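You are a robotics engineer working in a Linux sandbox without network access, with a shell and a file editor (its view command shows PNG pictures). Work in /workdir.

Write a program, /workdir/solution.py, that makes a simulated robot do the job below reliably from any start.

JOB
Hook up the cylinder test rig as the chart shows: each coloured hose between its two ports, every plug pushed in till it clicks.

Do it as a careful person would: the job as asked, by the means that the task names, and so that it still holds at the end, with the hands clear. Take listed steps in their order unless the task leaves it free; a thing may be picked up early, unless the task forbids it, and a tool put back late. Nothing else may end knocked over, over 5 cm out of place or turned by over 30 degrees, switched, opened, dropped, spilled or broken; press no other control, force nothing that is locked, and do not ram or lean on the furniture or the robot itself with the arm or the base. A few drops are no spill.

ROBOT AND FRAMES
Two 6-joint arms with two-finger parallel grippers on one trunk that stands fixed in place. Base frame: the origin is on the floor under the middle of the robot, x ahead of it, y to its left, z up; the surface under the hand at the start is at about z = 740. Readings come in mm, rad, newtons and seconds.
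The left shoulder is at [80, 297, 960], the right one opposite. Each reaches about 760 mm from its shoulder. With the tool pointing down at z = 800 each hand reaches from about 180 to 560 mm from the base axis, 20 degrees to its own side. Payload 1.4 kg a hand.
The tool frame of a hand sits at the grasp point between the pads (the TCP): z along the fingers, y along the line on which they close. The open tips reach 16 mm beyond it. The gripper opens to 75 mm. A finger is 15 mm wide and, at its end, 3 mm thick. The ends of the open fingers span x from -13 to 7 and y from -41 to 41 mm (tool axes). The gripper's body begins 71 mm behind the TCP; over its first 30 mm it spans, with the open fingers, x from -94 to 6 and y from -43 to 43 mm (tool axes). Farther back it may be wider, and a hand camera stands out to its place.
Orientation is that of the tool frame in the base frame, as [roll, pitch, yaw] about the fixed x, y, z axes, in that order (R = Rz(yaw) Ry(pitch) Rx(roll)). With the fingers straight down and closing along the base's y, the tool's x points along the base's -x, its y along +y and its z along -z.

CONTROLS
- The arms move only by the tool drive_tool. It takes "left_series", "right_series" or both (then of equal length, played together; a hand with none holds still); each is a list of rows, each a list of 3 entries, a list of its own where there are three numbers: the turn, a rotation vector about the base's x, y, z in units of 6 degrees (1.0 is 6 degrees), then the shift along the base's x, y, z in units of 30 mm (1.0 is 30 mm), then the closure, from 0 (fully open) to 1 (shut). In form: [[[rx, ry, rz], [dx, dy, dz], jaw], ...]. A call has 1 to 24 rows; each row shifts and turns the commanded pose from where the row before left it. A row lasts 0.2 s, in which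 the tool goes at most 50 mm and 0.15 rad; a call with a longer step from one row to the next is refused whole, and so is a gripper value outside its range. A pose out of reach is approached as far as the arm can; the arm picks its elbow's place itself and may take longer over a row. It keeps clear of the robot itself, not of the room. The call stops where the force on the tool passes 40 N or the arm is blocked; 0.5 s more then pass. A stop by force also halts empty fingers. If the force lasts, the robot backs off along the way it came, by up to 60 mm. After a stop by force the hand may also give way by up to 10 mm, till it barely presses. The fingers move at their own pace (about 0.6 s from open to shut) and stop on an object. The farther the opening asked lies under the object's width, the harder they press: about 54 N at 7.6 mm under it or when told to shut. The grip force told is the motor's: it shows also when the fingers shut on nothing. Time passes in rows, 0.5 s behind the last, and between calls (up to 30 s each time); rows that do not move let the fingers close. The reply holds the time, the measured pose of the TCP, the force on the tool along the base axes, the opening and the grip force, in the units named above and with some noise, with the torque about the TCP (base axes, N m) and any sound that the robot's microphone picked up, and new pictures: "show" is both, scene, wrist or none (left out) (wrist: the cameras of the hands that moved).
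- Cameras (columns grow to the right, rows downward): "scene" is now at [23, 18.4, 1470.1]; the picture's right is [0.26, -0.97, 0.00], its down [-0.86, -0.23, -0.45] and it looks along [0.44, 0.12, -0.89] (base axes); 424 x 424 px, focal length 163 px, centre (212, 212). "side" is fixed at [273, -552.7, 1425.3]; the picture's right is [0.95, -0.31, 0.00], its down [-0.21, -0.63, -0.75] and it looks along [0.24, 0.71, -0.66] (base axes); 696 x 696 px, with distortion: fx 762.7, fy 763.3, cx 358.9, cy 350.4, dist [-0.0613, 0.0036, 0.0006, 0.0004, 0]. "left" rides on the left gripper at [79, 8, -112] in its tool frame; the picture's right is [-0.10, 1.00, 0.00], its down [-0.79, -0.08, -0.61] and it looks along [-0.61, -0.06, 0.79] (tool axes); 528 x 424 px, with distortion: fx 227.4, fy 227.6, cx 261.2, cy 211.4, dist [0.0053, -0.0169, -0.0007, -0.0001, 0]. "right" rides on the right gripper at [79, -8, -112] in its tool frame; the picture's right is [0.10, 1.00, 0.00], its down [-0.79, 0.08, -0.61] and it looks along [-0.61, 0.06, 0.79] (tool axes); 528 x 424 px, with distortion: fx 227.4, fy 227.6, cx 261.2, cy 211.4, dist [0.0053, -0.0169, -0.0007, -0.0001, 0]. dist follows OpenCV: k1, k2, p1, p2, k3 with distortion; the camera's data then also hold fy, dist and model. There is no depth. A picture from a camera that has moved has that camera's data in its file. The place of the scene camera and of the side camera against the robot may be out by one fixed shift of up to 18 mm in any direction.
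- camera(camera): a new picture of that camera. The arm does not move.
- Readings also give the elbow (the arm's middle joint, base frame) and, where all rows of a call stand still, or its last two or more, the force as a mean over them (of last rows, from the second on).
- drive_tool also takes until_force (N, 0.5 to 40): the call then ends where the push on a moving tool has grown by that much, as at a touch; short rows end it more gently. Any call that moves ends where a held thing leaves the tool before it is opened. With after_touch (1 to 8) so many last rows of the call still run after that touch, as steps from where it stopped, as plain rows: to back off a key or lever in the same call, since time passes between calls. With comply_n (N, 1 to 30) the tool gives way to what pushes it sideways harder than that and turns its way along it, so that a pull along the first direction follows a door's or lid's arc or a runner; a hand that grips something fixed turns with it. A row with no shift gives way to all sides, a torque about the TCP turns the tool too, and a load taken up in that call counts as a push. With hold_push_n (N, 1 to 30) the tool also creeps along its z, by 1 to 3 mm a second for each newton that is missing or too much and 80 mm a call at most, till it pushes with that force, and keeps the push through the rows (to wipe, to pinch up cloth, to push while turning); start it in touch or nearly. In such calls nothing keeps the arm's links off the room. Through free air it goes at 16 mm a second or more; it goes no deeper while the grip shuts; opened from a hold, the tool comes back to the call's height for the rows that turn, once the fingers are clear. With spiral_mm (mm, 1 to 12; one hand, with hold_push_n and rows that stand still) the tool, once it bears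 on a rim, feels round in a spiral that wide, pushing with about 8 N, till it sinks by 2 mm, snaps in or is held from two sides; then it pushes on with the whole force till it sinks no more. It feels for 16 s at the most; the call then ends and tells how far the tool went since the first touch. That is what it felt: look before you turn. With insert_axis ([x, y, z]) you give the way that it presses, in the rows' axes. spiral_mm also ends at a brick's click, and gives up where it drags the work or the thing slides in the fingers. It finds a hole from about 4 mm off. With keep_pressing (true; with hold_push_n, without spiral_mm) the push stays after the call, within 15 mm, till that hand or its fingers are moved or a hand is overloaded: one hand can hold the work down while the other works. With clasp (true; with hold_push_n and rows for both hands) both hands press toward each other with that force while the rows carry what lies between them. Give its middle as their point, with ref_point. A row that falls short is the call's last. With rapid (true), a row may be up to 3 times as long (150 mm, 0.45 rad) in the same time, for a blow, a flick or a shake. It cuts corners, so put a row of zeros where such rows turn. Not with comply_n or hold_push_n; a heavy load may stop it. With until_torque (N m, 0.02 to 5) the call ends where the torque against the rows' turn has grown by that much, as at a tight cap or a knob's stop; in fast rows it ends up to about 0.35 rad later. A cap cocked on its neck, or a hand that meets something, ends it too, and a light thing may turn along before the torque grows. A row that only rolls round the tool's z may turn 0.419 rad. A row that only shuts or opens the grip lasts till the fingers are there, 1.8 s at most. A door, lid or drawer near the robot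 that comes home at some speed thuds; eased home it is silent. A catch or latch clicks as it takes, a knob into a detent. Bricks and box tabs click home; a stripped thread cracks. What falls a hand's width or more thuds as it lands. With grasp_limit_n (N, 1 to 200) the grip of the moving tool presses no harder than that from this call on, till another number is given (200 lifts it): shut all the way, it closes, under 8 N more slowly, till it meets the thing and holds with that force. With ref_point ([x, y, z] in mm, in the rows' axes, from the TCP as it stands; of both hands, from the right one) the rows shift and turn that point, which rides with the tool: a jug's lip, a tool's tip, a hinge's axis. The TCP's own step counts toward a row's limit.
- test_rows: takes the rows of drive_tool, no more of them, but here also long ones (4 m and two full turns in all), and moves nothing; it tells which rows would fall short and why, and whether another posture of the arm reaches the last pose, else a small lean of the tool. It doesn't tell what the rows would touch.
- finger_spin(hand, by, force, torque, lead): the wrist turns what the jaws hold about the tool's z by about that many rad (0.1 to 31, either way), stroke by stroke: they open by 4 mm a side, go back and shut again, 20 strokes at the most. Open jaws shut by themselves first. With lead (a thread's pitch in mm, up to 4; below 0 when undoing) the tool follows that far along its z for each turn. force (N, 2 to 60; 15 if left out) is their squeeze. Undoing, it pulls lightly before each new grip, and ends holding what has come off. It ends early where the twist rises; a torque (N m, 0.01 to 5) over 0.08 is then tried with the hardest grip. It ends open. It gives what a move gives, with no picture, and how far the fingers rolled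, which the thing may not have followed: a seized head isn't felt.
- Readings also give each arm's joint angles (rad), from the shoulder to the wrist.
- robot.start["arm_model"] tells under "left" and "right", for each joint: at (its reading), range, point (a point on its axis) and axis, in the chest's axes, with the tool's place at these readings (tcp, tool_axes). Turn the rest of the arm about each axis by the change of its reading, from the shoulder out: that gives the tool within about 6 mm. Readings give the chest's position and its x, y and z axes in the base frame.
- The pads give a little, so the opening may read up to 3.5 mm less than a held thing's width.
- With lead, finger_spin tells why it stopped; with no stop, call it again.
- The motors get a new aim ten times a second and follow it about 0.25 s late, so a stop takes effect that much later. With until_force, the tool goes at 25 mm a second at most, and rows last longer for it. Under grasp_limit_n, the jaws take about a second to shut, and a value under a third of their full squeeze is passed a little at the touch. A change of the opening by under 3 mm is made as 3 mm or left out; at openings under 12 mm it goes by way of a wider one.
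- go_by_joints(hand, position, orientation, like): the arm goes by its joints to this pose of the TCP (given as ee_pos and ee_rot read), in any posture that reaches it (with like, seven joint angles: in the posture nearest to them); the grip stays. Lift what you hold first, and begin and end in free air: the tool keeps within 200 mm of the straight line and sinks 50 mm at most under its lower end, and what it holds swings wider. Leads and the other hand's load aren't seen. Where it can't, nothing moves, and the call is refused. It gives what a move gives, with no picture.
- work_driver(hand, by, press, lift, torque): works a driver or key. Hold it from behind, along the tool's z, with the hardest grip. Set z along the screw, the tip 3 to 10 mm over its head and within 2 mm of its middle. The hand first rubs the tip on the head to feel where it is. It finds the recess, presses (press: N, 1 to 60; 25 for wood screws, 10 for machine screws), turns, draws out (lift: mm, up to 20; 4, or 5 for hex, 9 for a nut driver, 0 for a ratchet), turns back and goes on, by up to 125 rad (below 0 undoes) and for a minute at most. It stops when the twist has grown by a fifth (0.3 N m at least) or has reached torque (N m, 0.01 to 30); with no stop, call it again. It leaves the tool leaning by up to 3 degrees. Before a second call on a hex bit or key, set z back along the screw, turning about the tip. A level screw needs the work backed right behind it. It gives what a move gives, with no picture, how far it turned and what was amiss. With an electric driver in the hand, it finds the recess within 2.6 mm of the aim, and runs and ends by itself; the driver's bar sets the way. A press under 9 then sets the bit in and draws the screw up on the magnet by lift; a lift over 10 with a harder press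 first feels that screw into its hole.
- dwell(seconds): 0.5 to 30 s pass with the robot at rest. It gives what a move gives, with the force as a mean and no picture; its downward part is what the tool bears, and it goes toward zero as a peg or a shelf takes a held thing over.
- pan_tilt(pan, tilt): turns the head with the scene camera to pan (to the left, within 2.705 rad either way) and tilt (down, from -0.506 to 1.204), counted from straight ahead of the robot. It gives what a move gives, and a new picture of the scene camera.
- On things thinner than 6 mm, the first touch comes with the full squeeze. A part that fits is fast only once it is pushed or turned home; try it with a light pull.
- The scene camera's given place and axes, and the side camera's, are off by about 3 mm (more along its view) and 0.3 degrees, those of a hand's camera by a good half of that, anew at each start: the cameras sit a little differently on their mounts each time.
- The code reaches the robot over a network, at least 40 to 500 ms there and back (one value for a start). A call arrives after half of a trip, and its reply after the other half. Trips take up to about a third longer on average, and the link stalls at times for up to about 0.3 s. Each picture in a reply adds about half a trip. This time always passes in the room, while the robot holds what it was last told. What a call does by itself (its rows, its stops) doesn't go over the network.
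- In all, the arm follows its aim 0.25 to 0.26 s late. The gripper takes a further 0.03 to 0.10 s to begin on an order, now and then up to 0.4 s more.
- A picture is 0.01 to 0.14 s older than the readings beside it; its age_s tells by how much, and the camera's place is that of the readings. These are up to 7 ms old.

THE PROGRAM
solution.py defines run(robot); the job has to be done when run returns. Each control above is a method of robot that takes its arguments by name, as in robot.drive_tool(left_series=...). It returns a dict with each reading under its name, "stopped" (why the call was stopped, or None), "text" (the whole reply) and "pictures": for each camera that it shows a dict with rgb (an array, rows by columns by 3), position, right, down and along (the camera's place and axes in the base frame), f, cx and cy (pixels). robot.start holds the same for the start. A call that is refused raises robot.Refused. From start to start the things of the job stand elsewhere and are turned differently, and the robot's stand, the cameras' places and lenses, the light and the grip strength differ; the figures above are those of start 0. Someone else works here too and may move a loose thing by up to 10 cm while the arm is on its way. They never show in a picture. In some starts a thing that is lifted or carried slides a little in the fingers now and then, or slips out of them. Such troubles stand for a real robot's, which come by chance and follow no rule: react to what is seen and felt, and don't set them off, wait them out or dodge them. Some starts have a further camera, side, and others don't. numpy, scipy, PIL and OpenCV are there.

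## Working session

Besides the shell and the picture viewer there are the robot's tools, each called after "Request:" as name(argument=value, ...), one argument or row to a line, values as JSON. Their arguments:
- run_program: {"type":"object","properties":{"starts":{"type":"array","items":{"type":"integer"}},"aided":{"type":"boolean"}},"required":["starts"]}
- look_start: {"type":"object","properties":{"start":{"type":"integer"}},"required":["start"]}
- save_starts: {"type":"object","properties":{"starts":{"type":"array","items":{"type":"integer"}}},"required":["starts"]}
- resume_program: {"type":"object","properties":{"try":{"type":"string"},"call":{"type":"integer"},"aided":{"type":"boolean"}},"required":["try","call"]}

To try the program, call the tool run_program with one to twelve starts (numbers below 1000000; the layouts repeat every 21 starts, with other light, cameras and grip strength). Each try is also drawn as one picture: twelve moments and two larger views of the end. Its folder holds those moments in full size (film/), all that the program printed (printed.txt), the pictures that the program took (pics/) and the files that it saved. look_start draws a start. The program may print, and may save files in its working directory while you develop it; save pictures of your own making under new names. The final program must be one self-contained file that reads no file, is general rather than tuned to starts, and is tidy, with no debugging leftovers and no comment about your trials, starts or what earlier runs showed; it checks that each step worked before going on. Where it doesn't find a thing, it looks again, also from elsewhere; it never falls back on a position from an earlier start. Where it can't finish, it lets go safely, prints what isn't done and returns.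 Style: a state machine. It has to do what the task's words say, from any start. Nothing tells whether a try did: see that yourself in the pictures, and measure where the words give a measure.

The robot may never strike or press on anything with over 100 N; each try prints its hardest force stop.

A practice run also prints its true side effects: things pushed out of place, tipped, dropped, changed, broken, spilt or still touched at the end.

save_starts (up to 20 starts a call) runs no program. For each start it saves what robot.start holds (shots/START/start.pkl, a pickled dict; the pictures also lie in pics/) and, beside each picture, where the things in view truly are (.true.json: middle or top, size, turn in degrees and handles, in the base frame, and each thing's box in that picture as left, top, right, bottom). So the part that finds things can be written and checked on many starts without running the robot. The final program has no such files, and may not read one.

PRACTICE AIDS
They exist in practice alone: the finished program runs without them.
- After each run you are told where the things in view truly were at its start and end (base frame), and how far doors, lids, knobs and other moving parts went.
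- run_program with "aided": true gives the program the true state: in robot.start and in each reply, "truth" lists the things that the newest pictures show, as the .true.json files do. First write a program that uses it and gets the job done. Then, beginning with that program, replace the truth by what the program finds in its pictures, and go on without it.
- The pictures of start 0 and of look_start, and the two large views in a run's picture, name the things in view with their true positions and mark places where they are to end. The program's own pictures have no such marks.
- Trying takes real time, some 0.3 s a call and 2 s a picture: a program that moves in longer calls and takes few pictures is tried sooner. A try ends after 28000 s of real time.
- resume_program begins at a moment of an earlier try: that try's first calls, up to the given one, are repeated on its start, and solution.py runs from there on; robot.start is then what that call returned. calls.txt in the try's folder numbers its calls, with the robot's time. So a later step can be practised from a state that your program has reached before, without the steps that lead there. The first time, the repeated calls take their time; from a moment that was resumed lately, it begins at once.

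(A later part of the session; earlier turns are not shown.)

View /workdir/w/v.png

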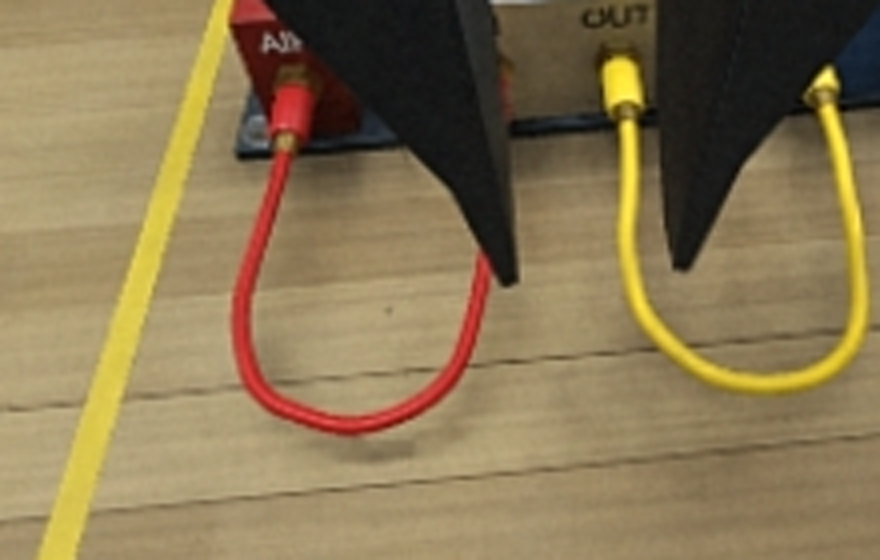

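Request:
run_program(
  starts=[147016,168017,189018,231019,252020,273004,294007,336008,357013,378004,399008,441020],
)

```text
start 147016: the program ran to its end; ended at 820 s after 457 calls; force stops 0; side effects: none; picture: runs/034_start147016/film.png
truly, at the start (base frame, mm): red air hose middle [415.0, 126.0, 746.0]; red hose plug middle [451.0, 278.0, 747.0], turned 166.0 degrees; red hose plug middle [369.0, -23.0, 748.0], turned -1.0 degrees; yellow air hose middle [481.0, -8.0, 744.0]; yellow hose plug middle [487.0, 148.0, 747.0], turned -2.0 degrees; yellow hose plug middle [475.0, -164.0, 747.0], turned 177.0 degrees; green air hose middle [295.0, -94.0, 744.0]; green hose plug middle [326.0, 59.0, 747.0], turned 166.0 degrees; green hose plug middle [265.0, -247.0, 747.0], turned -11.0 degrees; blue air hose middle [408.0, 2.0, 744.0]; blue hose plug middle [381.0, 221.0, 747.0], turned -172.0 degrees; blue hose plug middle [439.0, -217.0, 747.0], turned 7.0 degrees; steel tyre middle [453.0, -420.0, 752.0], turned -90.0 degrees; teal mailer right inner wall middle [383.0, 356.0, 741.0], turned to 0.0 degrees (shut 90.0, open 0.0); teal mailer right wall top middle [383.0, 385.0, 741.0], turned to 0.0 degrees (shut 90.0, open 0.0); teal mailer right front ear middle [301.0, 420.0, 741.0], turned to -0.0 degrees (shut 90.0, open 0.0)
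truly, at the end (base frame, mm): red air hose middle [434.0, 166.0, 780.0]; red hose plug middle [519.0, 210.0, 782.0], turned 90.0 degrees; red hose plug middle [519.0, 130.0, 782.0], turned 91.0 degrees; yellow air hose middle [435.0, 32.0, 779.0]; yellow hose plug middle [519.0, 75.0, 782.0], turned -90.0 degrees; yellow hose plug middle [519.0, -5.0, 782.0], turned -90.0 degrees; green air hose middle [435.0, -135.0, 773.0]; green hose plug middle [519.0, -101.0, 782.0], turned 97.0 degrees; green hose plug middle [519.0, -181.0, 782.0], turned 68.0 degrees; blue air hose middle [416.0, -162.0, 763.0]; blue hose plug middle [519.0, -53.0, 782.0], turned 98.0 degrees; blue hose plug middle [519.0, -281.0, 782.0], turned 76.0 degrees; teal mailer front wall middle [300.0, 535.0, 741.0], turned to 0.0 degrees (shut 90.0, open 0.0); teal mailer middle [383.0, 535.0, 741.0], turned -90.0 degrees; teal mailer right front ear middle [301.0, 420.0, 741.0], turned to -0.0 degrees (shut 90.0, open 0.0); flanged inner race middle [398.0, -500.0, 758.0], turned -90.0 degrees
truly, parts that move: teal mailer right inner wall turns from 90 (shut) to 0 (open) degrees: 0 at the start, 0 to 0 on the way, 0 at the end; teal mailer right wall top turns from 90 (shut) to 0 (open) degrees: 0 at the start, 0 to 0 on the way, 0 at the end; teal mailer right front ear turns from 90 (shut) to 0 (open) degrees: -0 at the start, -0 to -0 on the way, -0 at the end; teal mailer front wall turns from 90 (shut) to 0 (open) degrees: 0 at the start, 0 to 0 on the way, 0 at the end; teal mailer right outer wall turns from 90 (shut) to 0 (open) degrees: -0 at the start, -0 to -0 on the way, -0 at the end; teal mailer left front ear turns from 90 (shut) to 0 (open) degrees: -0 at the start, -0 to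 -0 on the way, -0 at the end; teal mailer right back ear turns from 90 (shut) to 0 (open) degrees: 0 at the start, 0 to 0 on the way, 0 at the end

start 168017: the program ran to its end; ended at 709 s after 418 calls; force stops 0; side effects: none; picture: runs/034_start168017/film.png
truly, at the start (base frame, mm): red air hose middle [390.0, 223.0, 744.0]; red hose plug middle [405.0, 379.0, 747.0], turned -5.0 degrees; red hose plug middle [376.0, 68.0, 747.0], turned -4.0 degrees; yellow air hose middle [497.0, 186.0, 744.0]; yellow hose plug middle [515.0, 341.0, 747.0], turned -7.0 degrees; yellow hose plug middle [479.0, 31.0, 747.0], turned 172.0 degrees; green air hose middle [312.0, 112.0, 744.0]; green hose plug middle [329.0, 267.0, 747.0], turned 172.0 degrees; green hose plug middle [296.0, -43.0, 747.0], turned -6.0 degrees; blue air hose middle [458.0, 28.0, 744.0]; blue hose plug middle [424.0, 246.0, 747.0], turned 8.0 degrees; blue hose plug middle [493.0, -190.0, 747.0], turned 8.0 degrees; teal mailer right inner wall middle [383.0, 506.0, 741.0], turned to 0.0 degrees (shut 90.0, open 0.0); steel tyre middle [453.0, -270.0, 752.0], turned -90.0 degrees; teal mailer right wall top middle [383.0, 535.0, 741.0], turned to 0.0 degrees (shut 90.0, open 0.0); teal mailer right front ear middle [301.0, 570.0, 741.0], turned to -0.0 degrees (shut 90.0, open 0.0)
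truly, at the end (base frame, mm): red air hose middle [435.0, 324.0, 773.0]; red hose plug middle [519.0, 360.0, 782.0], turned 110.0 degrees; red hose plug middle [519.0, 280.0, 781.0], turned 81.0 degrees; yellow air hose middle [435.0, 188.0, 774.0]; yellow hose plug middle [519.0, 225.0, 782.0], turned 90.0 degrees; yellow hose plug middle [519.0, 145.0, 782.0], turned 89.0 degrees; green air hose middle [435.0, 15.0, 773.0]; green hose plug middle [519.0, 49.0, 782.0], turned 94.0 degrees; green hose plug middle [519.0, -31.0, 782.0], turned 73.0 degrees; blue air hose middle [416.0, -13.0, 764.0]; blue hose plug middle [519.0, 97.0, 782.0], turned -90.0 degrees; blue hose plug middle [519.0, -131.0, 782.0], turned -90.0 degrees; teal mailer right front ear middle [301.0, 570.0, 741.0], turned to -0.0 degrees (shut 90.0, open 0.0); teal mailer right wall top middle [383.0, 535.0, 741.0], turned to 0.0 degrees (shut 90.0, open 0.0); teal mailer right inner wall middle [383.0, 506.0, 741.0], turned to 0.0 degrees (shut 90.0, open 0.0); teal mailer right outer wall middle [383.0, 565.0, 741.0], turned to -0.0 degrees (shut 90.0, open 0.0)
truly, parts that move: teal mailer right inner wall turns from 90 (shut) to 0 (open) degrees: 0 at the start, 0 to 0 on the way, 0 at the end; teal mailer right wall top turns from 90 (shut) to 0 (open) degrees: 0 at the start, 0 to 0 on the way, 0 at the end; teal mailer right front ear turns from 90 (shut) to 0 (open) degrees: -0 at the start, -0 to -0 on the way, -0 at the end; teal mailer right outer wall turns from 90 (shut) to 0 (open) degrees: -0 at the start, -0 to -0 on the way, -0 at the end; teal mailer right back ear turns from 90 (shut) to 0 (open) degrees: 0 at the start, 0 to 0 on the way, 0 at the end; teal mailer right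 lid wing turns from 90 (shut) to 0 (open) degrees: 0 at the start, 0 to 0 on the way, 0 at the end

start 189018: the program ran to its end; ended at 1087 s after 562 calls; force stops 0; side effects: none; picture: runs/034_start189018/film.png
truly, at the start (base frame, mm): red air hose middle [321.0, 144.0, 744.0]; red hose plug middle [264.0, 289.0, 747.0], turned -159.0 degrees; red hose plug middle [381.0, 0.0, 747.0], turned 21.0 degrees; yellow air hose middle [489.0, 104.0, 744.0]; yellow hose plug middle [500.0, 259.0, 747.0], turned -5.0 degrees; yellow hose plug middle [477.0, -52.0, 747.0], turned 175.0 degrees; green air hose middle [317.0, 7.0, 745.0]; green hose plug middle [342.0, 161.0, 748.0], turned 115.0 degrees; green hose plug middle [294.0, -148.0, 747.0], turned -7.0 degrees; blue air hose middle [481.0, 222.0, 744.0]; blue hose plug middle [538.0, 436.0, 747.0], turned -15.0 degrees; blue hose plug middle [424.0, 8.0, 747.0], turned -15.0 degrees; teal mailer right inner wall middle [383.0, 506.0, 741.0], turned to 0.0 degrees (shut 90.0, open 0.0); teal mailer right wall top middle [383.0, 535.0, 741.0], turned to 0.0 degrees (shut 90.0, open 0.0); steel tyre middle [453.0, -270.0, 752.0], turned -90.0 degrees; teal mailer right front ear middle [301.0, 570.0, 741.0], turned to -0.0 degrees (shut 90.0, open 0.0)
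truly, at the end (base frame, mm): red air hose middle [435.0, 319.0, 777.0]; red hose plug middle [519.0, 360.0, 782.0], turned -90.0 degrees; red hose plug middle [519.0, 280.0, 782.0], turned -90.0 degrees; yellow air hose middle [435.0, 190.0, 773.0]; yellow hose plug middle [519.0, 225.0, 782.0], turned -109.0 degrees; yellow hose plug middle [519.0, 145.0, 782.0], turned 53.0 degrees; green air hose middle [435.0, 4.0, 781.0]; green hose plug middle [519.0, 49.0, 782.0], turned 70.0 degrees; green hose plug middle [519.0, -31.0, 782.0], turned 98.0 degrees; blue air hose middle [416.0, -13.0, 763.0]; blue hose plug middle [519.0, 97.0, 782.0], turned -101.0 degrees; blue hose plug middle [519.0, -131.0, 782.0], turned -90.0 degrees; teal mailer right front ear middle [301.0, 570.0, 741.0], turned to -0.0 degrees (shut 90.0, open 0.0); teal mailer right inner wall middle [383.0, 506.0, 741.0], turned to 0.0 degrees (shut 90.0, open 0.0); teal mailer right wall top middle [383.0, 535.0, 741.0], turned to 0.0 degrees (shut 90.0, open 0.0); teal mailer right outer wall middle [383.0, 565.0, 741.0], turned to -0.0 degrees (shut 90.0, open 0.0)
truly, parts that move: teal mailer right inner wall turns from 90 (shut) to 0 (open) degrees: 0 at the start, 0 to 0 on the way, 0 at the end; teal mailer right wall top turns from 90 (shut) to 0 (open) degrees: 0 at the start, 0 to 0 on the way, 0 at the end; teal mailer right front ear turns from 90 (shut) to 0 (open) degrees: -0 at the start, -0 to -0 on the way, -0 at the end; teal mailer right outer wall turns from 90 (shut) to 0 (open) degrees: -0 at the start, -0 to -0 on the way, -0 at the end; teal mailer right back ear turns from 90 (shut) to 0 (open) degrees: 0 at the start, 0 to 0 on the way, 0 at the end; teal mailer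 right lid wing turns from 90 (shut) to 0 (open) degrees: 0 at the start, 0 to 0 on the way, 0 at the end
Step "plug" failed: the right arm was held up

start 231019: the program ran to its end; ended at 876 s after 487 calls; force stops 0; side effects: none; picture: runs/034_start231019/film.png
truly, at the start (base frame, mm): red air hose middle [339.0, -59.0, 744.0]; red hose plug middle [329.0, 97.0, 747.0], turned 4.0 degrees; red hose plug middle [351.0, -215.0, 747.0], turned 6.0 degrees; yellow air hose middle [453.0, -74.0, 747.0]; yellow hose plug middle [453.0, 82.0, 748.0], turned 4.0 degrees; yellow hose plug middle [455.0, -230.0, 748.0], turned 177.0 degrees; green air hose middle [308.0, -181.0, 744.0]; green hose plug middle [274.0, -28.0, 747.0], turned -170.0 degrees; green hose plug middle [341.0, -333.0, 747.0], turned 12.0 degrees; blue air hose middle [446.0, -15.0, 744.0]; blue hose plug middle [420.0, 204.0, 747.0], turned -7.0 degrees; blue hose plug middle [475.0, -233.0, 747.0], turned -4.0 degrees; teal mailer right inner wall middle [333.0, 356.0, 741.0], turned to 0.0 degrees (shut 90.0, open 0.0); steel tyre middle [403.0, -420.0, 752.0], turned -90.0 degrees; teal mailer right wall top middle [333.0, 385.0, 741.0], turned to 0.0 degrees (shut 90.0, open 0.0); teal mailer right front ear middle [251.0, 420.0, 741.0], turned to -0.0 degrees (shut 90.0, open 0.0)
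truly, at the end (base frame, mm): red air hose middle [385.0, 175.0, 773.0]; red hose plug middle [469.0, 210.0, 782.0], turned -109.0 degrees; yellow air hose middle [384.0, 29.0, 781.0]; yellow hose plug middle [469.0, 75.0, 782.0], turned 84.0 degrees; yellow hose plug middle [469.0, -5.0, 782.0], turned 143.0 degrees; green air hose middle [385.0, -136.0, 773.0]; green hose plug middle [469.0, -101.0, 782.0], turned 95.0 degrees; green hose plug middle [469.0, -181.0, 782.0], turned -84.0 degrees; blue air hose middle [366.0, -163.0, 763.0]; blue hose plug middle [469.0, -53.0, 782.0], turned -94.0 degrees; blue hose plug middle [469.0, -281.0, 782.0], turned -89.0 degrees; flanged inner race middle [348.0, -500.0, 758.0], turned -90.0 degrees; teal mailer front wall middle [250.0, 535.0, 741.0], turned to 0.0 degrees (shut 90.0, open 0.0); teal mailer middle [333.0, 535.0, 741.0], turned -90.0 degrees; teal mailer right front ear middle [251.0, 420.0, 741.0], turned to -0.0 degrees (shut 90.0, open 0.0); teal mailer right outer wall middle [333.0, 415.0, 741.0], turned to -0.0 degrees (shut 90.0, open 0.0)
truly, parts that move: teal mailer right inner wall turns from 90 (shut) to 0 (open) degrees: 0 at the start, 0 to 0 on the way, 0 at the end; teal mailer right wall top turns from 90 (shut) to 0 (open) degrees: 0 at the start, 0 to 0 on the way, 0 at the end; teal mailer right front ear turns from 90 (shut) to 0 (open) degrees: -0 at the start, -0 to -0 on the way, -0 at the end; teal mailer front wall turns from 90 (shut) to 0 (open) degrees: 0 at the start, 0 to 0 on the way, 0 at the end; teal mailer right outer wall turns from 90 (shut) to 0 (open) degrees: -0 at the start, -0 to -0 on the way, -0 at the end; teal mailer right back ear turns from 90 (shut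) to 0 (open) degrees: 0 at the start, 0 to 0 on the way, 0 at the end

start 252020: the program ran to its end; ended at 1311 s after 757 calls; force stops 0; side effects: none; picture: runs/034_start252020/film.png
truly, at the start (base frame, mm): red air hose middle [239.0, 44.0, 744.0]; red hose plug middle [203.0, 196.0, 747.0], turned 14.0 degrees; red hose plug middle [265.0, -109.0, 747.0], turned -171.0 degrees; yellow air hose middle [391.0, -49.0, 744.0]; yellow hose plug middle [383.0, 106.0, 747.0], turned 3.0 degrees; yellow hose plug middle [399.0, -205.0, 747.0], turned -178.0 degrees; green air hose middle [237.0, -28.0, 746.0]; green hose plug middle [230.0, 128.0, 748.0], turned 21.0 degrees; green hose plug middle [251.0, -183.0, 748.0], turned -173.0 degrees; blue air hose middle [296.0, -59.0, 744.0]; blue hose plug middle [344.0, 157.0, 747.0], turned -15.0 degrees; blue hose plug middle [248.0, -275.0, 747.0], turned -14.0 degrees; steel tyre middle [353.0, -420.0, 752.0], turned -90.0 degrees; flanged inner race middle [298.0, -500.0, 758.0], turned -90.0 degrees; teal mailer right inner wall middle [283.0, 356.0, 741.0], turned to 0.0 degrees (shut 90.0, open 0.0); brass cage middle [398.0, -505.0, 749.0], turned -80.0 degrees
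truly, at the end (base frame, mm): red air hose middle [335.0, 175.0, 774.0]; red hose plug middle [419.0, 210.0, 782.0], turned -95.0 degrees; red hose plug middle [419.0, 130.0, 782.0], turned 85.0 degrees; yellow air hose middle [335.0, 32.0, 779.0]; yellow hose plug middle [419.0, 75.0, 782.0], turned -90.0 degrees; yellow hose plug middle [419.0, -5.0, 782.0], turned -90.0 degrees; green air hose middle [335.0, -136.0, 774.0]; green hose plug middle [419.0, -101.0, 782.0], turned -92.0 degrees; green hose plug middle [419.0, -181.0, 782.0], turned -88.0 degrees; blue air hose middle [316.0, -162.0, 762.0]; blue hose plug middle [419.0, -53.0, 781.0], turned 103.0 degrees; blue hose plug middle [419.0, -281.0, 782.0], turned 80.0 degrees; flanged inner race middle [298.0, -500.0, 758.0], turned -90.0 degrees; teal mailer middle [283.0, 535.0, 741.0], turned -90.0 degrees; teal mailer back wall middle [366.0, 535.0, 741.0], turned to -0.0 degrees (shut 90.0, open 0.0); brass cage middle [398.0, -505.0, 749.0], turned -80.0 degrees
truly, parts that move: teal mailer right inner wall turns from 90 (shut) to 0 (open) degrees: 0 at the start, 0 to 0 on the way, 0 at the end; teal mailer back wall turns from 90 (shut) to 0 (open) degrees: -0 at the start, -0 to -0 on the way, -0 at the end; teal mailer right outer wall turns from 90 (shut) to 0 (open) degrees: -0 at the start, -0 to -0 on the way, -0 at the end; teal mailer front wall turns from 90 (shut) to 0 (open) degrees: 0 at the start, 0 to 0 on the way, 0 at the end; teal mailer right wall top turns from 90 (shut) to 0 (open) degrees: 0 at the start, 0 to 0 on the way, 0 at the end; teal mailer right back ear turns from 90 (shut) to 0 (open) degrees: 0 at the start, 0 to 0 on the way, 0 at the end
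Step "choose" failed: no way to take the blue hose
Step "choose" failed: no way to take the blue hose
Step "choose" failed: no way to take the blue hose
Step "choose" failed: no way to take the blue hose
Step "choose" failed: no way to take the blue hose
Step "choose" failed: no way to take the blue hose
Step "choose" failed: no way to take the blue hose
Step "choose" failed: no way to take the blue hose

start 273004: the program ran to its end; ended at 1346 s after 712 calls; force stops 0; side effects: none; picture: runs/034_start273004/film.png
truly, at the start (base frame, mm): red air hose middle [234.0, 77.0, 744.0]; red hose plug middle [270.0, 229.0, 747.0], turned -13.0 degrees; red hose plug middle [199.0, -75.0, 747.0], turned -12.0 degrees; yellow air hose middle [415.0, 101.0, 744.0]; yellow hose plug middle [417.0, 256.0, 747.0], turned -1.0 degrees; yellow hose plug middle [413.0, -56.0, 747.0], turned 179.0 degrees; green air hose middle [266.0, -59.0, 744.0]; green hose plug middle [256.0, 97.0, 747.0], turned -179.0 degrees; green hose plug middle [276.0, -214.0, 747.0], turned 4.0 degrees; blue air hose middle [347.0, 66.0, 744.0]; blue hose plug middle [377.0, 285.0, 747.0], turned -8.0 degrees; blue hose plug middle [318.0, -153.0, 747.0], turned -8.0 degrees; steel tyre middle [353.0, -320.0, 752.0], turned -90.0 degrees; teal mailer right inner wall middle [283.0, 456.0, 741.0], turned to 0.0 degrees (shut 90.0, open 0.0); flanged inner race middle [298.0, -400.0, 758.0], turned -90.0 degrees; teal mailer right wall top middle [283.0, 485.0, 741.0], turned to 0.0 degrees (shut 90.0, open 0.0)
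truly, at the end (base frame, mm): red air hose middle [337.0, 277.0, 772.0]; red hose plug middle [417.0, 311.0, 782.0], turned -90.0 degrees; red hose plug middle [419.0, 230.0, 782.0], turned 85.0 degrees; yellow air hose middle [334.0, 138.0, 776.0]; yellow hose plug middle [419.0, 175.0, 782.0], turned 90.0 degrees; yellow hose plug middle [419.0, 95.0, 782.0], turned 90.0 degrees; green air hose middle [334.0, -37.0, 773.0]; green hose plug middle [419.0, -1.0, 782.0], turned 92.0 degrees; green hose plug middle [419.0, -81.0, 782.0], turned -69.0 degrees; blue air hose middle [316.0, -61.0, 763.0]; blue hose plug middle [419.0, 47.0, 782.0], turned 94.0 degrees; blue hose plug middle [419.0, -181.0, 782.0], turned 82.0 degrees; teal mailer right outer wall middle [283.0, 515.0, 741.0], turned to -0.0 degrees (shut 90.0, open 0.0); teal mailer right wall top middle [283.0, 485.0, 741.0], turned to 0.0 degrees (shut 90.0, open 0.0); teal mailer right inner wall middle [283.0, 456.0, 741.0], turned to 0.0 degrees (shut 90.0, open 0.0); teal mailer right back ear middle [365.0, 521.0, 741.0], turned to 0.0 degrees (shut 90.0, open 0.0)
truly, parts that move: teal mailer right inner wall turns from 90 (shut) to 0 (open) degrees: 0 at the start, 0 to 0 on the way, 0 at the end; teal mailer right wall top turns from 90 (shut) to 0 (open) degrees: 0 at the start, 0 to 0 on the way, 0 at the end; teal mailer right outer wall turns from 90 (shut) to 0 (open) degrees: -0 at the start, -0 to -0 on the way, -0 at the end; teal mailer right back ear turns from 90 (shut) to 0 (open) degrees: 0 at the start, 0 to 0 on the way, 0 at the end; teal mailer right front ear turns from 90 (shut) to 0 (open) degrees: -0 at the start, -0 to -0 on the way, -0 at the end
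Step "plug" failed: the green plug is not seen in the fingers
Step "plug" failed: the green plug is not seen in the fingers
Step "plug" failed: the red plug does not go into port IN

start 294007: the program ran to its end; ended at 980 s after 488 calls; force stops 0; side effects: none; picture: runs/034_start294007/film.png
truly, at the start (base frame, mm): red air hose middle [472.0, 47.0, 744.0]; red hose plug middle [473.0, 203.0, 747.0], turned 0.0 degrees; red hose plug middle [472.0, -109.0, 747.0], turned 2.0 degrees; yellow air hose middle [383.0, -64.0, 744.0]; yellow hose plug middle [427.0, 86.0, 747.0], turned -17.0 degrees; yellow hose plug middle [339.0, -214.0, 747.0], turned 163.0 degrees; green air hose middle [257.0, 12.0, 744.0]; green hose plug middle [283.0, 166.0, 747.0], turned 168.0 degrees; green hose plug middle [231.0, -142.0, 747.0], turned -9.0 degrees; blue air hose middle [338.0, -61.0, 744.0]; blue hose plug middle [375.0, 157.0, 747.0], turned -10.0 degrees; blue hose plug middle [300.0, -279.0, 747.0], turned -10.0 degrees; steel tyre middle [403.0, -370.0, 752.0], turned -90.0 degrees; teal mailer right inner wall middle [333.0, 406.0, 741.0], turned to 0.0 degrees (shut 90.0, open 0.0); flanged inner race middle [348.0, -450.0, 758.0], turned -90.0 degrees; teal mailer right wall top middle [333.0, 435.0, 741.0], turned to 0.0 degrees (shut 90.0, open 0.0)
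truly, at the end (base frame, mm): red air hose middle [385.0, 219.0, 778.0]; red hose plug middle [469.0, 260.0, 782.0], turned -90.0 degrees; red hose plug middle [469.0, 180.0, 782.0], turned -90.0 degrees; yellow air hose middle [385.0, 89.0, 775.0]; yellow hose plug middle [469.0, 125.0, 782.0], turned -91.0 degrees; yellow hose plug middle [469.0, 45.0, 782.0], turned -89.0 degrees; green air hose middle [385.0, -85.0, 773.0]; green hose plug middle [469.0, -51.0, 782.0], turned 92.0 degrees; green hose plug middle [469.0, -131.0, 782.0], turned 87.0 degrees; blue air hose middle [366.0, -112.0, 762.0]; blue hose plug middle [469.0, -3.0, 782.0], turned 102.0 degrees; blue hose plug middle [469.0, -231.0, 782.0], turned -86.0 degrees; teal mailer right front ear middle [251.0, 470.0, 741.0], turned to -0.0 degrees (shut 90.0, open 0.0); teal mailer right outer wall middle [333.0, 465.0, 741.0], turned to -0.0 degrees (shut 90.0, open 0.0); flanged inner race middle [348.0, -450.0, 758.0], turned -90.0 degrees; teal mailer front wall middle [250.0, 585.0, 741.0], turned to 0.0 degrees (shut 90.0, open 0.0)
truly, parts that move: teal mailer right inner wall turns from 90 (shut) to 0 (open) degrees: 0 at the start, 0 to 0 on the way, 0 at the end; teal mailer right wall top turns from 90 (shut) to 0 (open) degrees: 0 at the start, 0 to 0 on the way, 0 at the end; teal mailer right outer wall turns from 90 (shut) to 0 (open) degrees: -0 at the start, -0 to -0 on the way, -0 at the end; teal mailer right front ear turns from 90 (shut) to 0 (open) degrees: -0 at the start, -0 to -0 on the way, -0 at the end; teal mailer front wall turns from 90 (shut) to 0 (open) degrees: 0 at the start, 0 to 0 on the way, 0 at the end; teal mailer right back ear turns from 90 (shut)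 to 0 (open) degrees: 0 at the start, 0 to 0 on the way, 0 at the end
Step "plug" failed: the green plug is not seen in the fingers

start 336008: the program ran to its end; ended at 1560 s after 830 calls; force stops 0; side effects: none; picture: runs/034_start336008/film.png
truly, at the start (base frame, mm): red air hose middle [232.0, 107.0, 744.0]; red hose plug middle [271.0, 258.0, 747.0], turned -15.0 degrees; red hose plug middle [194.0, -44.0, 747.0], turned -19.0 degrees; yellow air hose middle [389.0, 159.0, 746.0]; yellow hose plug middle [411.0, 314.0, 747.0], turned 172.0 degrees; yellow hose plug middle [358.0, 7.0, 748.0], turned 3.0 degrees; green air hose middle [188.0, 32.0, 744.0]; green hose plug middle [208.0, 187.0, 747.0], turned -8.0 degrees; green hose plug middle [168.0, -122.0, 747.0], turned -9.0 degrees; blue air hose middle [358.0, 117.0, 744.0]; blue hose plug middle [305.0, 332.0, 747.0], turned 13.0 degrees; blue hose plug middle [412.0, -97.0, 747.0], turned -163.0 degrees; steel tyre middle [353.0, -320.0, 752.0], turned -90.0 degrees; teal mailer right inner wall middle [283.0, 456.0, 741.0], turned to 0.0 degrees (shut 90.0, open 0.0); teal mailer right wall top middle [283.0, 485.0, 741.0], turned to 0.0 degrees (shut 90.0, open 0.0); flanged inner race middle [298.0, -400.0, 758.0], turned -90.0 degrees
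truly, at the end (base frame, mm): red air hose middle [306.0, 230.0, 763.0]; red hose plug middle [419.0, 310.0, 782.0], turned 90.0 degrees; red hose plug middle [264.0, 89.0, 748.0], turned 0.0 degrees; yellow air hose middle [335.0, 140.0, 773.0]; yellow hose plug middle [419.0, 175.0, 781.0], turned -98.0 degrees; yellow hose plug middle [419.0, 95.0, 782.0], turned 84.0 degrees; green air hose middle [334.0, -36.0, 773.0]; green hose plug middle [419.0, -1.0, 782.0], turned 92.0 degrees; green hose plug middle [419.0, -81.0, 782.0], turned 86.0 degrees; blue air hose middle [285.0, -54.0, 757.0]; blue hose plug middle [259.0, 154.0, 748.0], turned 150.0 degrees; blue hose plug middle [419.0, -181.0, 782.0], turned 90.0 degrees; teal mailer right outer wall middle [283.0, 515.0, 741.0], turned to -0.0 degrees (shut 90.0, open 0.0); teal mailer right wall top middle [283.0, 485.0, 741.0], turned to 0.0 degrees (shut 90.0, open 0.0); teal mailer right back ear middle [365.0, 520.0, 741.0], turned to 0.0 degrees (shut 90.0, open 0.0); teal mailer right inner wall middle [283.0, 456.0, 741.0], turned to 0.0 degrees (shut 90.0, open 0.0)
truly, parts that move: teal mailer right inner wall turns from 90 (shut) to 0 (open) degrees: 0 at the start, 0 to 0 on the way, 0 at the end; teal mailer right wall top turns from 90 (shut) to 0 (open) degrees: 0 at the start, 0 to 0 on the way, 0 at the end; teal mailer right outer wall turns from 90 (shut) to 0 (open) degrees: -0 at the start, -0 to -0 on the way, -0 at the end; teal mailer right back ear turns from 90 (shut) to 0 (open) degrees: 0 at the start, 0 to 0 on the way, 0 at the end; teal mailer right front ear turns from 90 (shut) to 0 (open) degrees: -0 at the start, -0 to -0 on the way, -0 at the end
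Step "plug" failed: the left arm was held up
Step "drag" failed: the blue hose is not where it was
Step "choose" failed: no way to take the blue hose
Step "choose" failed: no way to take the blue hose
Step "choose" failed: no way to take the red hose
Step "choose" failed: no way to take the red hose
Step "choose" failed: no way to take the red hose
Step "choose" failed: no way to take the red hose
Step "choose" failed: no way to take the red hose
Step "choose" failed: no way to take the red hose
Step "choose" failed: no way to take the red hose
Step "choose" failed: no way to take the red hose
Step "choose" failed: no way to take the red hose
Step "choose" failed: no way to take the red hose
Step "choose" failed: no way to take the red hose
Step "choose" failed: no way to take the red hose
Step "choose" failed: no way to take the red hose
Step "choose" failed: no way to take the red hose
Step "choose" failed: no way to take the red hose
Step "plug" failed: the red hose is not where it was
Step "choose" failed: no way to take the red hose
Step "choose" failed: no way to take the red hose
Step "choose" failed: no way to take the red hose
Step "choose" failed: no way to take the red hose
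Step "choose" failed: no way to take the red hose
Not done: the blue hose is not plugged into port A.
Not done: the red hose is not plugged into port IN.

start 357013: the program ran to its end; ended at 810 s after 483 calls; force stops 0; side effects: none; picture: runs/034_start357013/film.png
truly, at the start (base frame, mm): red air hose middle [314.0, 106.0, 744.0]; red hose plug middle [278.0, 258.0, 747.0], turned 13.0 degrees; red hose plug middle [349.0, -45.0, 747.0], turned 15.0 degrees; yellow air hose middle [454.0, 21.0, 744.0]; yellow hose plug middle [470.0, 176.0, 747.0], turned -6.0 degrees; yellow hose plug middle [438.0, -134.0, 747.0], turned 173.0 degrees; green air hose middle [242.0, 98.0, 744.0]; green hose plug middle [234.0, 254.0, 747.0], turned -179.0 degrees; green hose plug middle [250.0, -58.0, 747.0], turned 3.0 degrees; blue air hose middle [349.0, 81.0, 744.0]; blue hose plug middle [324.0, 301.0, 747.0], turned 6.0 degrees; blue hose plug middle [373.0, -138.0, 747.0], turned 6.0 degrees; teal mailer right inner wall middle [333.0, 456.0, 741.0], turned to 0.0 degrees (shut 90.0, open 0.0); teal mailer right wall top middle [333.0, 485.0, 741.0], turned to 0.0 degrees (shut 90.0, open 0.0); steel tyre middle [403.0, -320.0, 752.0], turned -90.0 degrees; teal mailer right outer wall middle [333.0, 515.0, 741.0], turned to -0.0 degrees (shut 90.0, open 0.0)
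truly, at the end (base frame, mm): red air hose middle [385.0, 275.0, 774.0]; red hose plug middle [469.0, 310.0, 782.0], turned 95.0 degrees; red hose plug middle [469.0, 230.0, 782.0], turned 89.0 degrees; yellow air hose middle [384.0, 135.0, 777.0]; yellow hose plug middle [469.0, 175.0, 782.0], turned 89.0 degrees; yellow hose plug middle [468.0, 95.0, 782.0], turned 90.0 degrees; green air hose middle [385.0, -35.0, 773.0]; green hose plug middle [469.0, -1.0, 781.0], turned 101.0 degrees; green hose plug middle [469.0, -81.0, 782.0], turned 82.0 degrees; blue air hose middle [366.0, -62.0, 762.0]; blue hose plug middle [469.0, 47.0, 782.0], turned 104.0 degrees; blue hose plug middle [469.0, -181.0, 782.0], turned -83.0 degrees; teal mailer right outer wall middle [333.0, 515.0, 741.0], turned to -0.0 degrees (shut 90.0, open 0.0); teal mailer right front ear middle [251.0, 520.0, 741.0], turned to -0.0 degrees (shut 90.0, open 0.0); teal mailer right wall top middle [333.0, 485.0, 741.0], turned to 0.0 degrees (shut 90.0, open 0.0); teal mailer right inner wall middle [333.0, 456.0, 741.0], turned to 0.0 degrees (shut 90.0, open 0.0)
truly, parts that move: teal mailer right inner wall turns from 90 (shut) to 0 (open) degrees: 0 at the start, 0 to 0 on the way, 0 at the end; teal mailer right wall top turns from 90 (shut) to 0 (open) degrees: 0 at the start, 0 to 0 on the way, 0 at the end; teal mailer right outer wall turns from 90 (shut) to 0 (open) degrees: -0 at the start, -0 to -0 on the way, -0 at the end; teal mailer right front ear turns from 90 (shut) to 0 (open) degrees: -0 at the start, -0 to -0 on the way, -0 at the end; teal mailer right back ear turns from 90 (shut) to 0 (open) degrees: 0 at the start, 0 to 0 on the way, 0 at the end; teal mailer right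 lid wing turns from 90 (shut) to 0 (open) degrees: 0 at the start, 0 to 0 on the way, 0 at the end
Step "plug" failed: the right arm was held up

start 378004: the program ran to its end; ended at 1080 s after 562 calls; force stops 0; side effects: none; picture: runs/034_start378004/film.png
truly, at the start (base frame, mm): red air hose middle [234.0, 77.0, 744.0]; red hose plug middle [270.0, 229.0, 747.0], turned -13.0 degrees; red hose plug middle [199.0, -75.0, 747.0], turned -12.0 degrees; yellow air hose middle [415.0, 100.0, 744.0]; yellow hose plug middle [417.0, 256.0, 747.0], turned -1.0 degrees; yellow hose plug middle [413.0, -56.0, 747.0], turned 178.0 degrees; green air hose middle [266.0, -59.0, 744.0]; green hose plug middle [256.0, 97.0, 747.0], turned -179.0 degrees; green hose plug middle [275.0, -214.0, 747.0], turned 4.0 degrees; blue air hose middle [347.0, 65.0, 744.0]; blue hose plug middle [377.0, 284.0, 747.0], turned -8.0 degrees; blue hose plug middle [317.0, -154.0, 747.0], turned -8.0 degrees; steel tyre middle [353.0, -320.0, 752.0], turned -90.0 degrees; teal mailer right inner wall middle [283.0, 456.0, 741.0], turned to 0.0 degrees (shut 90.0, open 0.0); flanged inner race middle [298.0, -400.0, 758.0], turned -90.0 degrees; teal mailer right wall top middle [283.0, 485.0, 741.0], turned to 0.0 degrees (shut 90.0, open 0.0)
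truly, at the end (base frame, mm): red air hose middle [337.0, 276.0, 772.0]; red hose plug middle [419.0, 310.0, 782.0], turned -93.0 degrees; red hose plug middle [419.0, 230.0, 781.0], turned 80.0 degrees; yellow air hose middle [334.0, 130.0, 779.0]; yellow hose plug middle [419.0, 175.0, 782.0], turned 90.0 degrees; yellow hose plug middle [419.0, 95.0, 781.0], turned 93.0 degrees; green air hose middle [335.0, -35.0, 774.0]; green hose plug middle [419.0, -1.0, 782.0], turned 91.0 degrees; green hose plug middle [419.0, -81.0, 782.0], turned -88.0 degrees; blue air hose middle [316.0, -62.0, 762.0]; blue hose plug middle [419.0, 47.0, 782.0], turned -99.0 degrees; blue hose plug middle [419.0, -181.0, 782.0], turned -89.0 degrees; teal mailer right outer wall middle [283.0, 515.0, 741.0], turned to -0.0 degrees (shut 90.0, open 0.0); teal mailer right wall top middle [283.0, 485.0, 741.0], turned to 0.0 degrees (shut 90.0, open 0.0); teal mailer right inner wall middle [283.0, 456.0, 741.0], turned to 0.0 degrees (shut 90.0, open 0.0); teal mailer right back ear middle [365.0, 520.0, 741.0], turned to 0.0 degrees (shut 90.0, open 0.0)
truly, parts that move: teal mailer right inner wall turns from 90 (shut) to 0 (open) degrees: 0 at the start, 0 to 0 on the way, 0 at the end; teal mailer right wall top turns from 90 (shut) to 0 (open) degrees: 0 at the start, 0 to 0 on the way, 0 at the end; teal mailer right outer wall turns from 90 (shut) to 0 (open) degrees: -0 at the start, -0 to -0 on the way, -0 at the end; teal mailer right back ear turns from 90 (shut) to 0 (open) degrees: 0 at the start, 0 to 0 on the way, 0 at the end; teal mailer right front ear turns from 90 (shut) to 0 (open) degrees: -0 at the start, -0 to -0 on the way, -0 at the end
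Step "plug" failed: the yellow hose is not where it was

start 399008: the program ran to its end; ended at 1170 s after 590 calls; force stops 0; side effects: none; picture: runs/034_start399008/film.png
truly, at the start (base frame, mm): red air hose middle [232.0, 107.0, 744.0]; red hose plug middle [271.0, 258.0, 747.0], turned -15.0 degrees; red hose plug middle [194.0, -44.0, 747.0], turned -19.0 degrees; yellow air hose middle [389.0, 159.0, 746.0]; yellow hose plug middle [411.0, 314.0, 747.0], turned 172.0 degrees; yellow hose plug middle [358.0, 7.0, 748.0], turned 3.0 degrees; green air hose middle [188.0, 32.0, 744.0]; green hose plug middle [208.0, 187.0, 747.0], turned -8.0 degrees; green hose plug middle [168.0, -122.0, 747.0], turned -9.0 degrees; blue air hose middle [358.0, 117.0, 744.0]; blue hose plug middle [305.0, 332.0, 747.0], turned 13.0 degrees; blue hose plug middle [412.0, -97.0, 747.0], turned -163.0 degrees; teal mailer right inner wall middle [283.0, 456.0, 741.0], turned to 0.0 degrees (shut 90.0, open 0.0); teal mailer right wall top middle [283.0, 485.0, 741.0], turned to 0.0 degrees (shut 90.0, open 0.0); steel tyre middle [353.0, -320.0, 752.0], turned -90.0 degrees; teal mailer right outer wall middle [283.0, 515.0, 741.0], turned to -0.0 degrees (shut 90.0, open 0.0)
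truly, at the end (base frame, mm): red air hose middle [336.0, 277.0, 773.0]; red hose plug middle [419.0, 310.0, 782.0], turned -94.0 degrees; red hose plug middle [419.0, 230.0, 782.0], turned 89.0 degrees; yellow air hose middle [334.0, 130.0, 779.0]; yellow hose plug middle [419.0, 175.0, 782.0], turned 90.0 degrees; yellow hose plug middle [419.0, 95.0, 782.0], turned 95.0 degrees; green air hose middle [335.0, -36.0, 773.0]; green hose plug middle [419.0, -1.0, 782.0], turned 91.0 degrees; green hose plug middle [419.0, -81.0, 782.0], turned -81.0 degrees; blue air hose middle [316.0, -62.0, 763.0]; blue hose plug middle [419.0, 47.0, 782.0], turned -105.0 degrees; blue hose plug middle [419.0, -181.0, 782.0], turned -84.0 degrees; teal mailer right outer wall middle [283.0, 515.0, 741.0], turned to -0.0 degrees (shut 90.0, open 0.0); teal mailer right wall top middle [283.0, 485.0, 741.0], turned to 0.0 degrees (shut 90.0, open 0.0); teal mailer right back ear middle [365.0, 520.0, 741.0], turned to 0.0 degrees (shut 90.0, open 0.0); teal mailer right inner wall middle [283.0, 456.0, 741.0], turned to 0.0 degrees (shut 90.0, open 0.0)
truly, parts that move: teal mailer right inner wall turns from 90 (shut) to 0 (open) degrees: 0 at the start, 0 to 0 on the way, 0 at the end; teal mailer right wall top turns from 90 (shut) to 0 (open) degrees: 0 at the start, 0 to 0 on the way, 0 at the end; teal mailer right outer wall turns from 90 (shut) to 0 (open) degrees: -0 at the start, -0 to -0 on the way, -0 at the end; teal mailer right back ear turns from 90 (shut) to 0 (open) degrees: 0 at the start, 0 to 0 on the way, 0 at the end; teal mailer right front ear turns from 90 (shut) to 0 (open) degrees: -0 at the start, -0 to -0 on the way, -0 at the end

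start 441020: the program ran to its end; ended at 1392 s after 668 calls; force stops 0; side effects: none; picture: runs/034_start441020/film.png
truly, at the start (base frame, mm): red air hose middle [239.0, 44.0, 744.0]; red hose plug middle [203.0, 196.0, 747.0], turned 15.0 degrees; red hose plug middle [265.0, -109.0, 747.0], turned -171.0 degrees; yellow air hose middle [391.0, -49.0, 744.0]; yellow hose plug middle [383.0, 106.0, 747.0], turned 3.0 degrees; yellow hose plug middle [399.0, -205.0, 747.0], turned -178.0 degrees; green air hose middle [237.0, -28.0, 746.0]; green hose plug middle [230.0, 128.0, 748.0], turned 21.0 degrees; green hose plug middle [251.0, -183.0, 748.0], turned -173.0 degrees; blue air hose middle [296.0, -59.0, 744.0]; blue hose plug middle [344.0, 157.0, 747.0], turned -15.0 degrees; blue hose plug middle [248.0, -275.0, 747.0], turned -14.0 degrees; steel tyre middle [353.0, -420.0, 752.0], turned -90.0 degrees; teal mailer right inner wall middle [283.0, 356.0, 741.0], turned to 0.0 degrees (shut 90.0, open 0.0); teal mailer right wall top middle [283.0, 385.0, 741.0], turned to 0.0 degrees (shut 90.0, open 0.0); flanged inner race middle [298.0, -500.0, 758.0], turned -90.0 degrees
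truly, at the end (base frame, mm): red air hose middle [334.0, 175.0, 774.0]; red hose plug middle [417.0, 210.0, 782.0], turned -94.0 degrees; red hose plug middle [418.0, 130.0, 782.0], turned 83.0 degrees; yellow air hose middle [337.0, 34.0, 775.0]; yellow hose plug middle [415.0, 76.0, 782.0], turned -91.0 degrees; yellow hose plug middle [419.0, -5.0, 782.0], turned -90.0 degrees; green air hose middle [336.0, -136.0, 769.0]; green hose plug middle [419.0, -101.0, 782.0], turned 91.0 degrees; green hose plug middle [418.0, -181.0, 782.0], turned -85.0 degrees; blue air hose middle [316.0, -163.0, 763.0]; blue hose plug middle [419.0, -53.0, 782.0], turned 92.0 degrees; blue hose plug middle [419.0, -281.0, 782.0], turned -82.0 degrees; flanged inner race middle [298.0, -500.0, 758.0], turned -90.0 degrees; teal mailer middle [283.0, 535.0, 741.0], turned -90.0 degrees; teal mailer back wall middle [366.0, 535.0, 741.0], turned to -0.0 degrees (shut 90.0, open 0.0); brass cage middle [398.0, -505.0, 749.0], turned -80.0 degrees
truly, parts that move: teal mailer right inner wall turns from 90 (shut) to 0 (open) degrees: 0 at the start, 0 to 0 on the way, 0 at the end; teal mailer right wall top turns from 90 (shut) to 0 (open) degrees: 0 at the start, 0 to 0 on the way, 0 at the end; teal mailer back wall turns from 90 (shut) to 0 (open) degrees: -0 at the start, -0 to -0 on the way, -0 at the end; teal mailer right outer wall turns from 90 (shut) to 0 (open) degrees: -0 at the start, -0 to -0 on the way, -0 at the end; teal mailer front wall turns from 90 (shut) to 0 (open) degrees: 0 at the start, 0 to 0 on the way, 0 at the end; teal mailer right back ear turns from 90 (shut) to 0 (open) degrees: 0 at the start, 0 to 0 on the way, 0 at the end
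Step "drag" failed: missed the yellow hose
Step "plug" failed: the red hose is not where it was
```

```bash
cd /workdir/runs/034_start441020; ls pics | grep png | sed 's/.png//; s/_left/L/; s/_right/R/' | tr '\n' ' '; echo; cat pics/$(ls pics | grep json | tail -1) | tr -d ' \n' | cut -c1-500; echo; tail -2 calls.txt; sed -n 1,60p /workdir/w/off.py
```

```text
000L 000R 000_scene 000_side 003L 006L 009L 011L 014L 020R 023R 026R 028R 031R 034R 037L 041R 060R 062L 069R 085R 109R 112L 116R 134R 137L 141R 155R 176R 179L 182L 199L 201R 205L 220L 222R 225L 242L 244R 247L 262L 264R 268L 283L 303L 305R 308L 324L 326R 330L 345L 347R 351L 368L 370R 373L 389L 391R 394L 410L 412R 416R 434R 436L 440L 457L 459R 463L 472L 474R 478L 495L 497R 500L 516L 532L 535R 538R 553R 573R 575L 578R 590R 611R 613L 617L 631L 647L 659L 661R 666L 668L 670R 674L 691L 693R 697L 710L 726L 728R 
{"position":[137.8,-216.4,1029.4],"right":[-0.1466,0.989,0.0236],"down":[0.6685,0.0815,0.7393],"along":[0.7292,0.1241,-0.673],"f":227.4,"cx":261.2,"cy":211.4,"fy":227.6,"dist":[0.0053,-0.0169,-0.0007,-0.0001,0],"model":"radial","age_s":0.106}

667 1388.8 s drive_tool
668 1391.4 s drive_tool
import sys; sys.path.insert(0,'/workdir/src')
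from lib import *
import lib, glob
np.set_printoptions(precision=1,suppress=True,linewidth=190)
ORI={0:(490,96),1:(540,46),2:(540,-4),3:(490,-104),4:(440,46),5:(540,-54),6:(490,-4),7:(490,-4),8:(440,46),9:(540,-4),10:(540,-104),11:(490,-4),12:(490,-4),13:(490,46),14:(490,96),15:(540,-104),16:(540,-54),17:(540,96),18:(540,96),19:(490,-54),20:(440,-54)}
class Fake:
    def __init__(s,st): s.start=st
def load(run):
    D=glob.glob('/workdir/runs/'+run)[0]; log=pickle.load(open(D+'/log.pkl','rb')); pics=[f for f in sorted(glob.glob(D+'/pics/*_left.png')+glob.glob(D+'/pics/*_right.png'),key=lambda f:int(f.split('/')[-1].split('_')[0]))][2:]; rb=Fake(log[0]); arms={h:Arm(rb,h) for h in ('left','right')}; out=[]
    k=-1
    for r in log[1:]:
        k+='shot' in r or 'view' in r
        if 'view' in r:
            d=r['view']; a=arms[d['h']]; a.read(r); a.fit=d['fit']; rgb=r['pictures'][a.name]['rgb'] if 'pictures' in r else cv2.imread(pics[k])[...,::-1].copy()
            v=View(rgb,a.lens,d['place'],d['axes'],a.free_of_hand(rgb.shape[:2])); v.__dict__.update(d); v.reading=a.reading; v.reply=r; v.arm=a; v.width=a.width; out.append(v)
    return arms,out
def grid(ims,cols,f='v.png'):
    ims=list(ims)
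    while len(ims)%cols: ims.append(np.zeros_like(ims[0]))
    cv2.imwrite(f,np.vstack([np.hstack(ims[i:i+cols]) for i in range(0,len(ims),cols)]))
```

```bash
cd /workdir; ls; ls runs | tail -15; wc -l src/*; ls runs/034_start336008 runs/034_start336008/film | head -40
```

```text
dev
old
pics
runs
shots
solution.py
src
start0
w
033_start840010
033_start84014
033_start945011
034_start147016
034_start168017
034_start189018
034_start231019
034_start252020
034_start273004
034_start294007
034_start336008
034_start357013
034_start378004
034_start399008
034_start441020
    11 src/build.py
     1 src/e1.py
    17 src/e2.py
    28 src/e3.py
  1653 src/lib.py
   214 src/p1_geometry.py
   223 src/p2_rig.py
   267 src/p3_hoses.py
   242 src/p4_arm.py
   277 src/p5_plan.py
   379 src/p6_job.py
    51 src/p7_dev.py
  3363 total
runs/034_start336008:
calls.txt
film
film.png
pics
printed.txt
solution.py

runs/034_start336008/film:
00_0s.png
01_52s.png
02_102s.png
03_147s.png
04_231s.png
05_360s.png
06_556s.png
07_724s.png
08_897s.png
09_1050s.png
10_1294s.png
11_1560s.png
```

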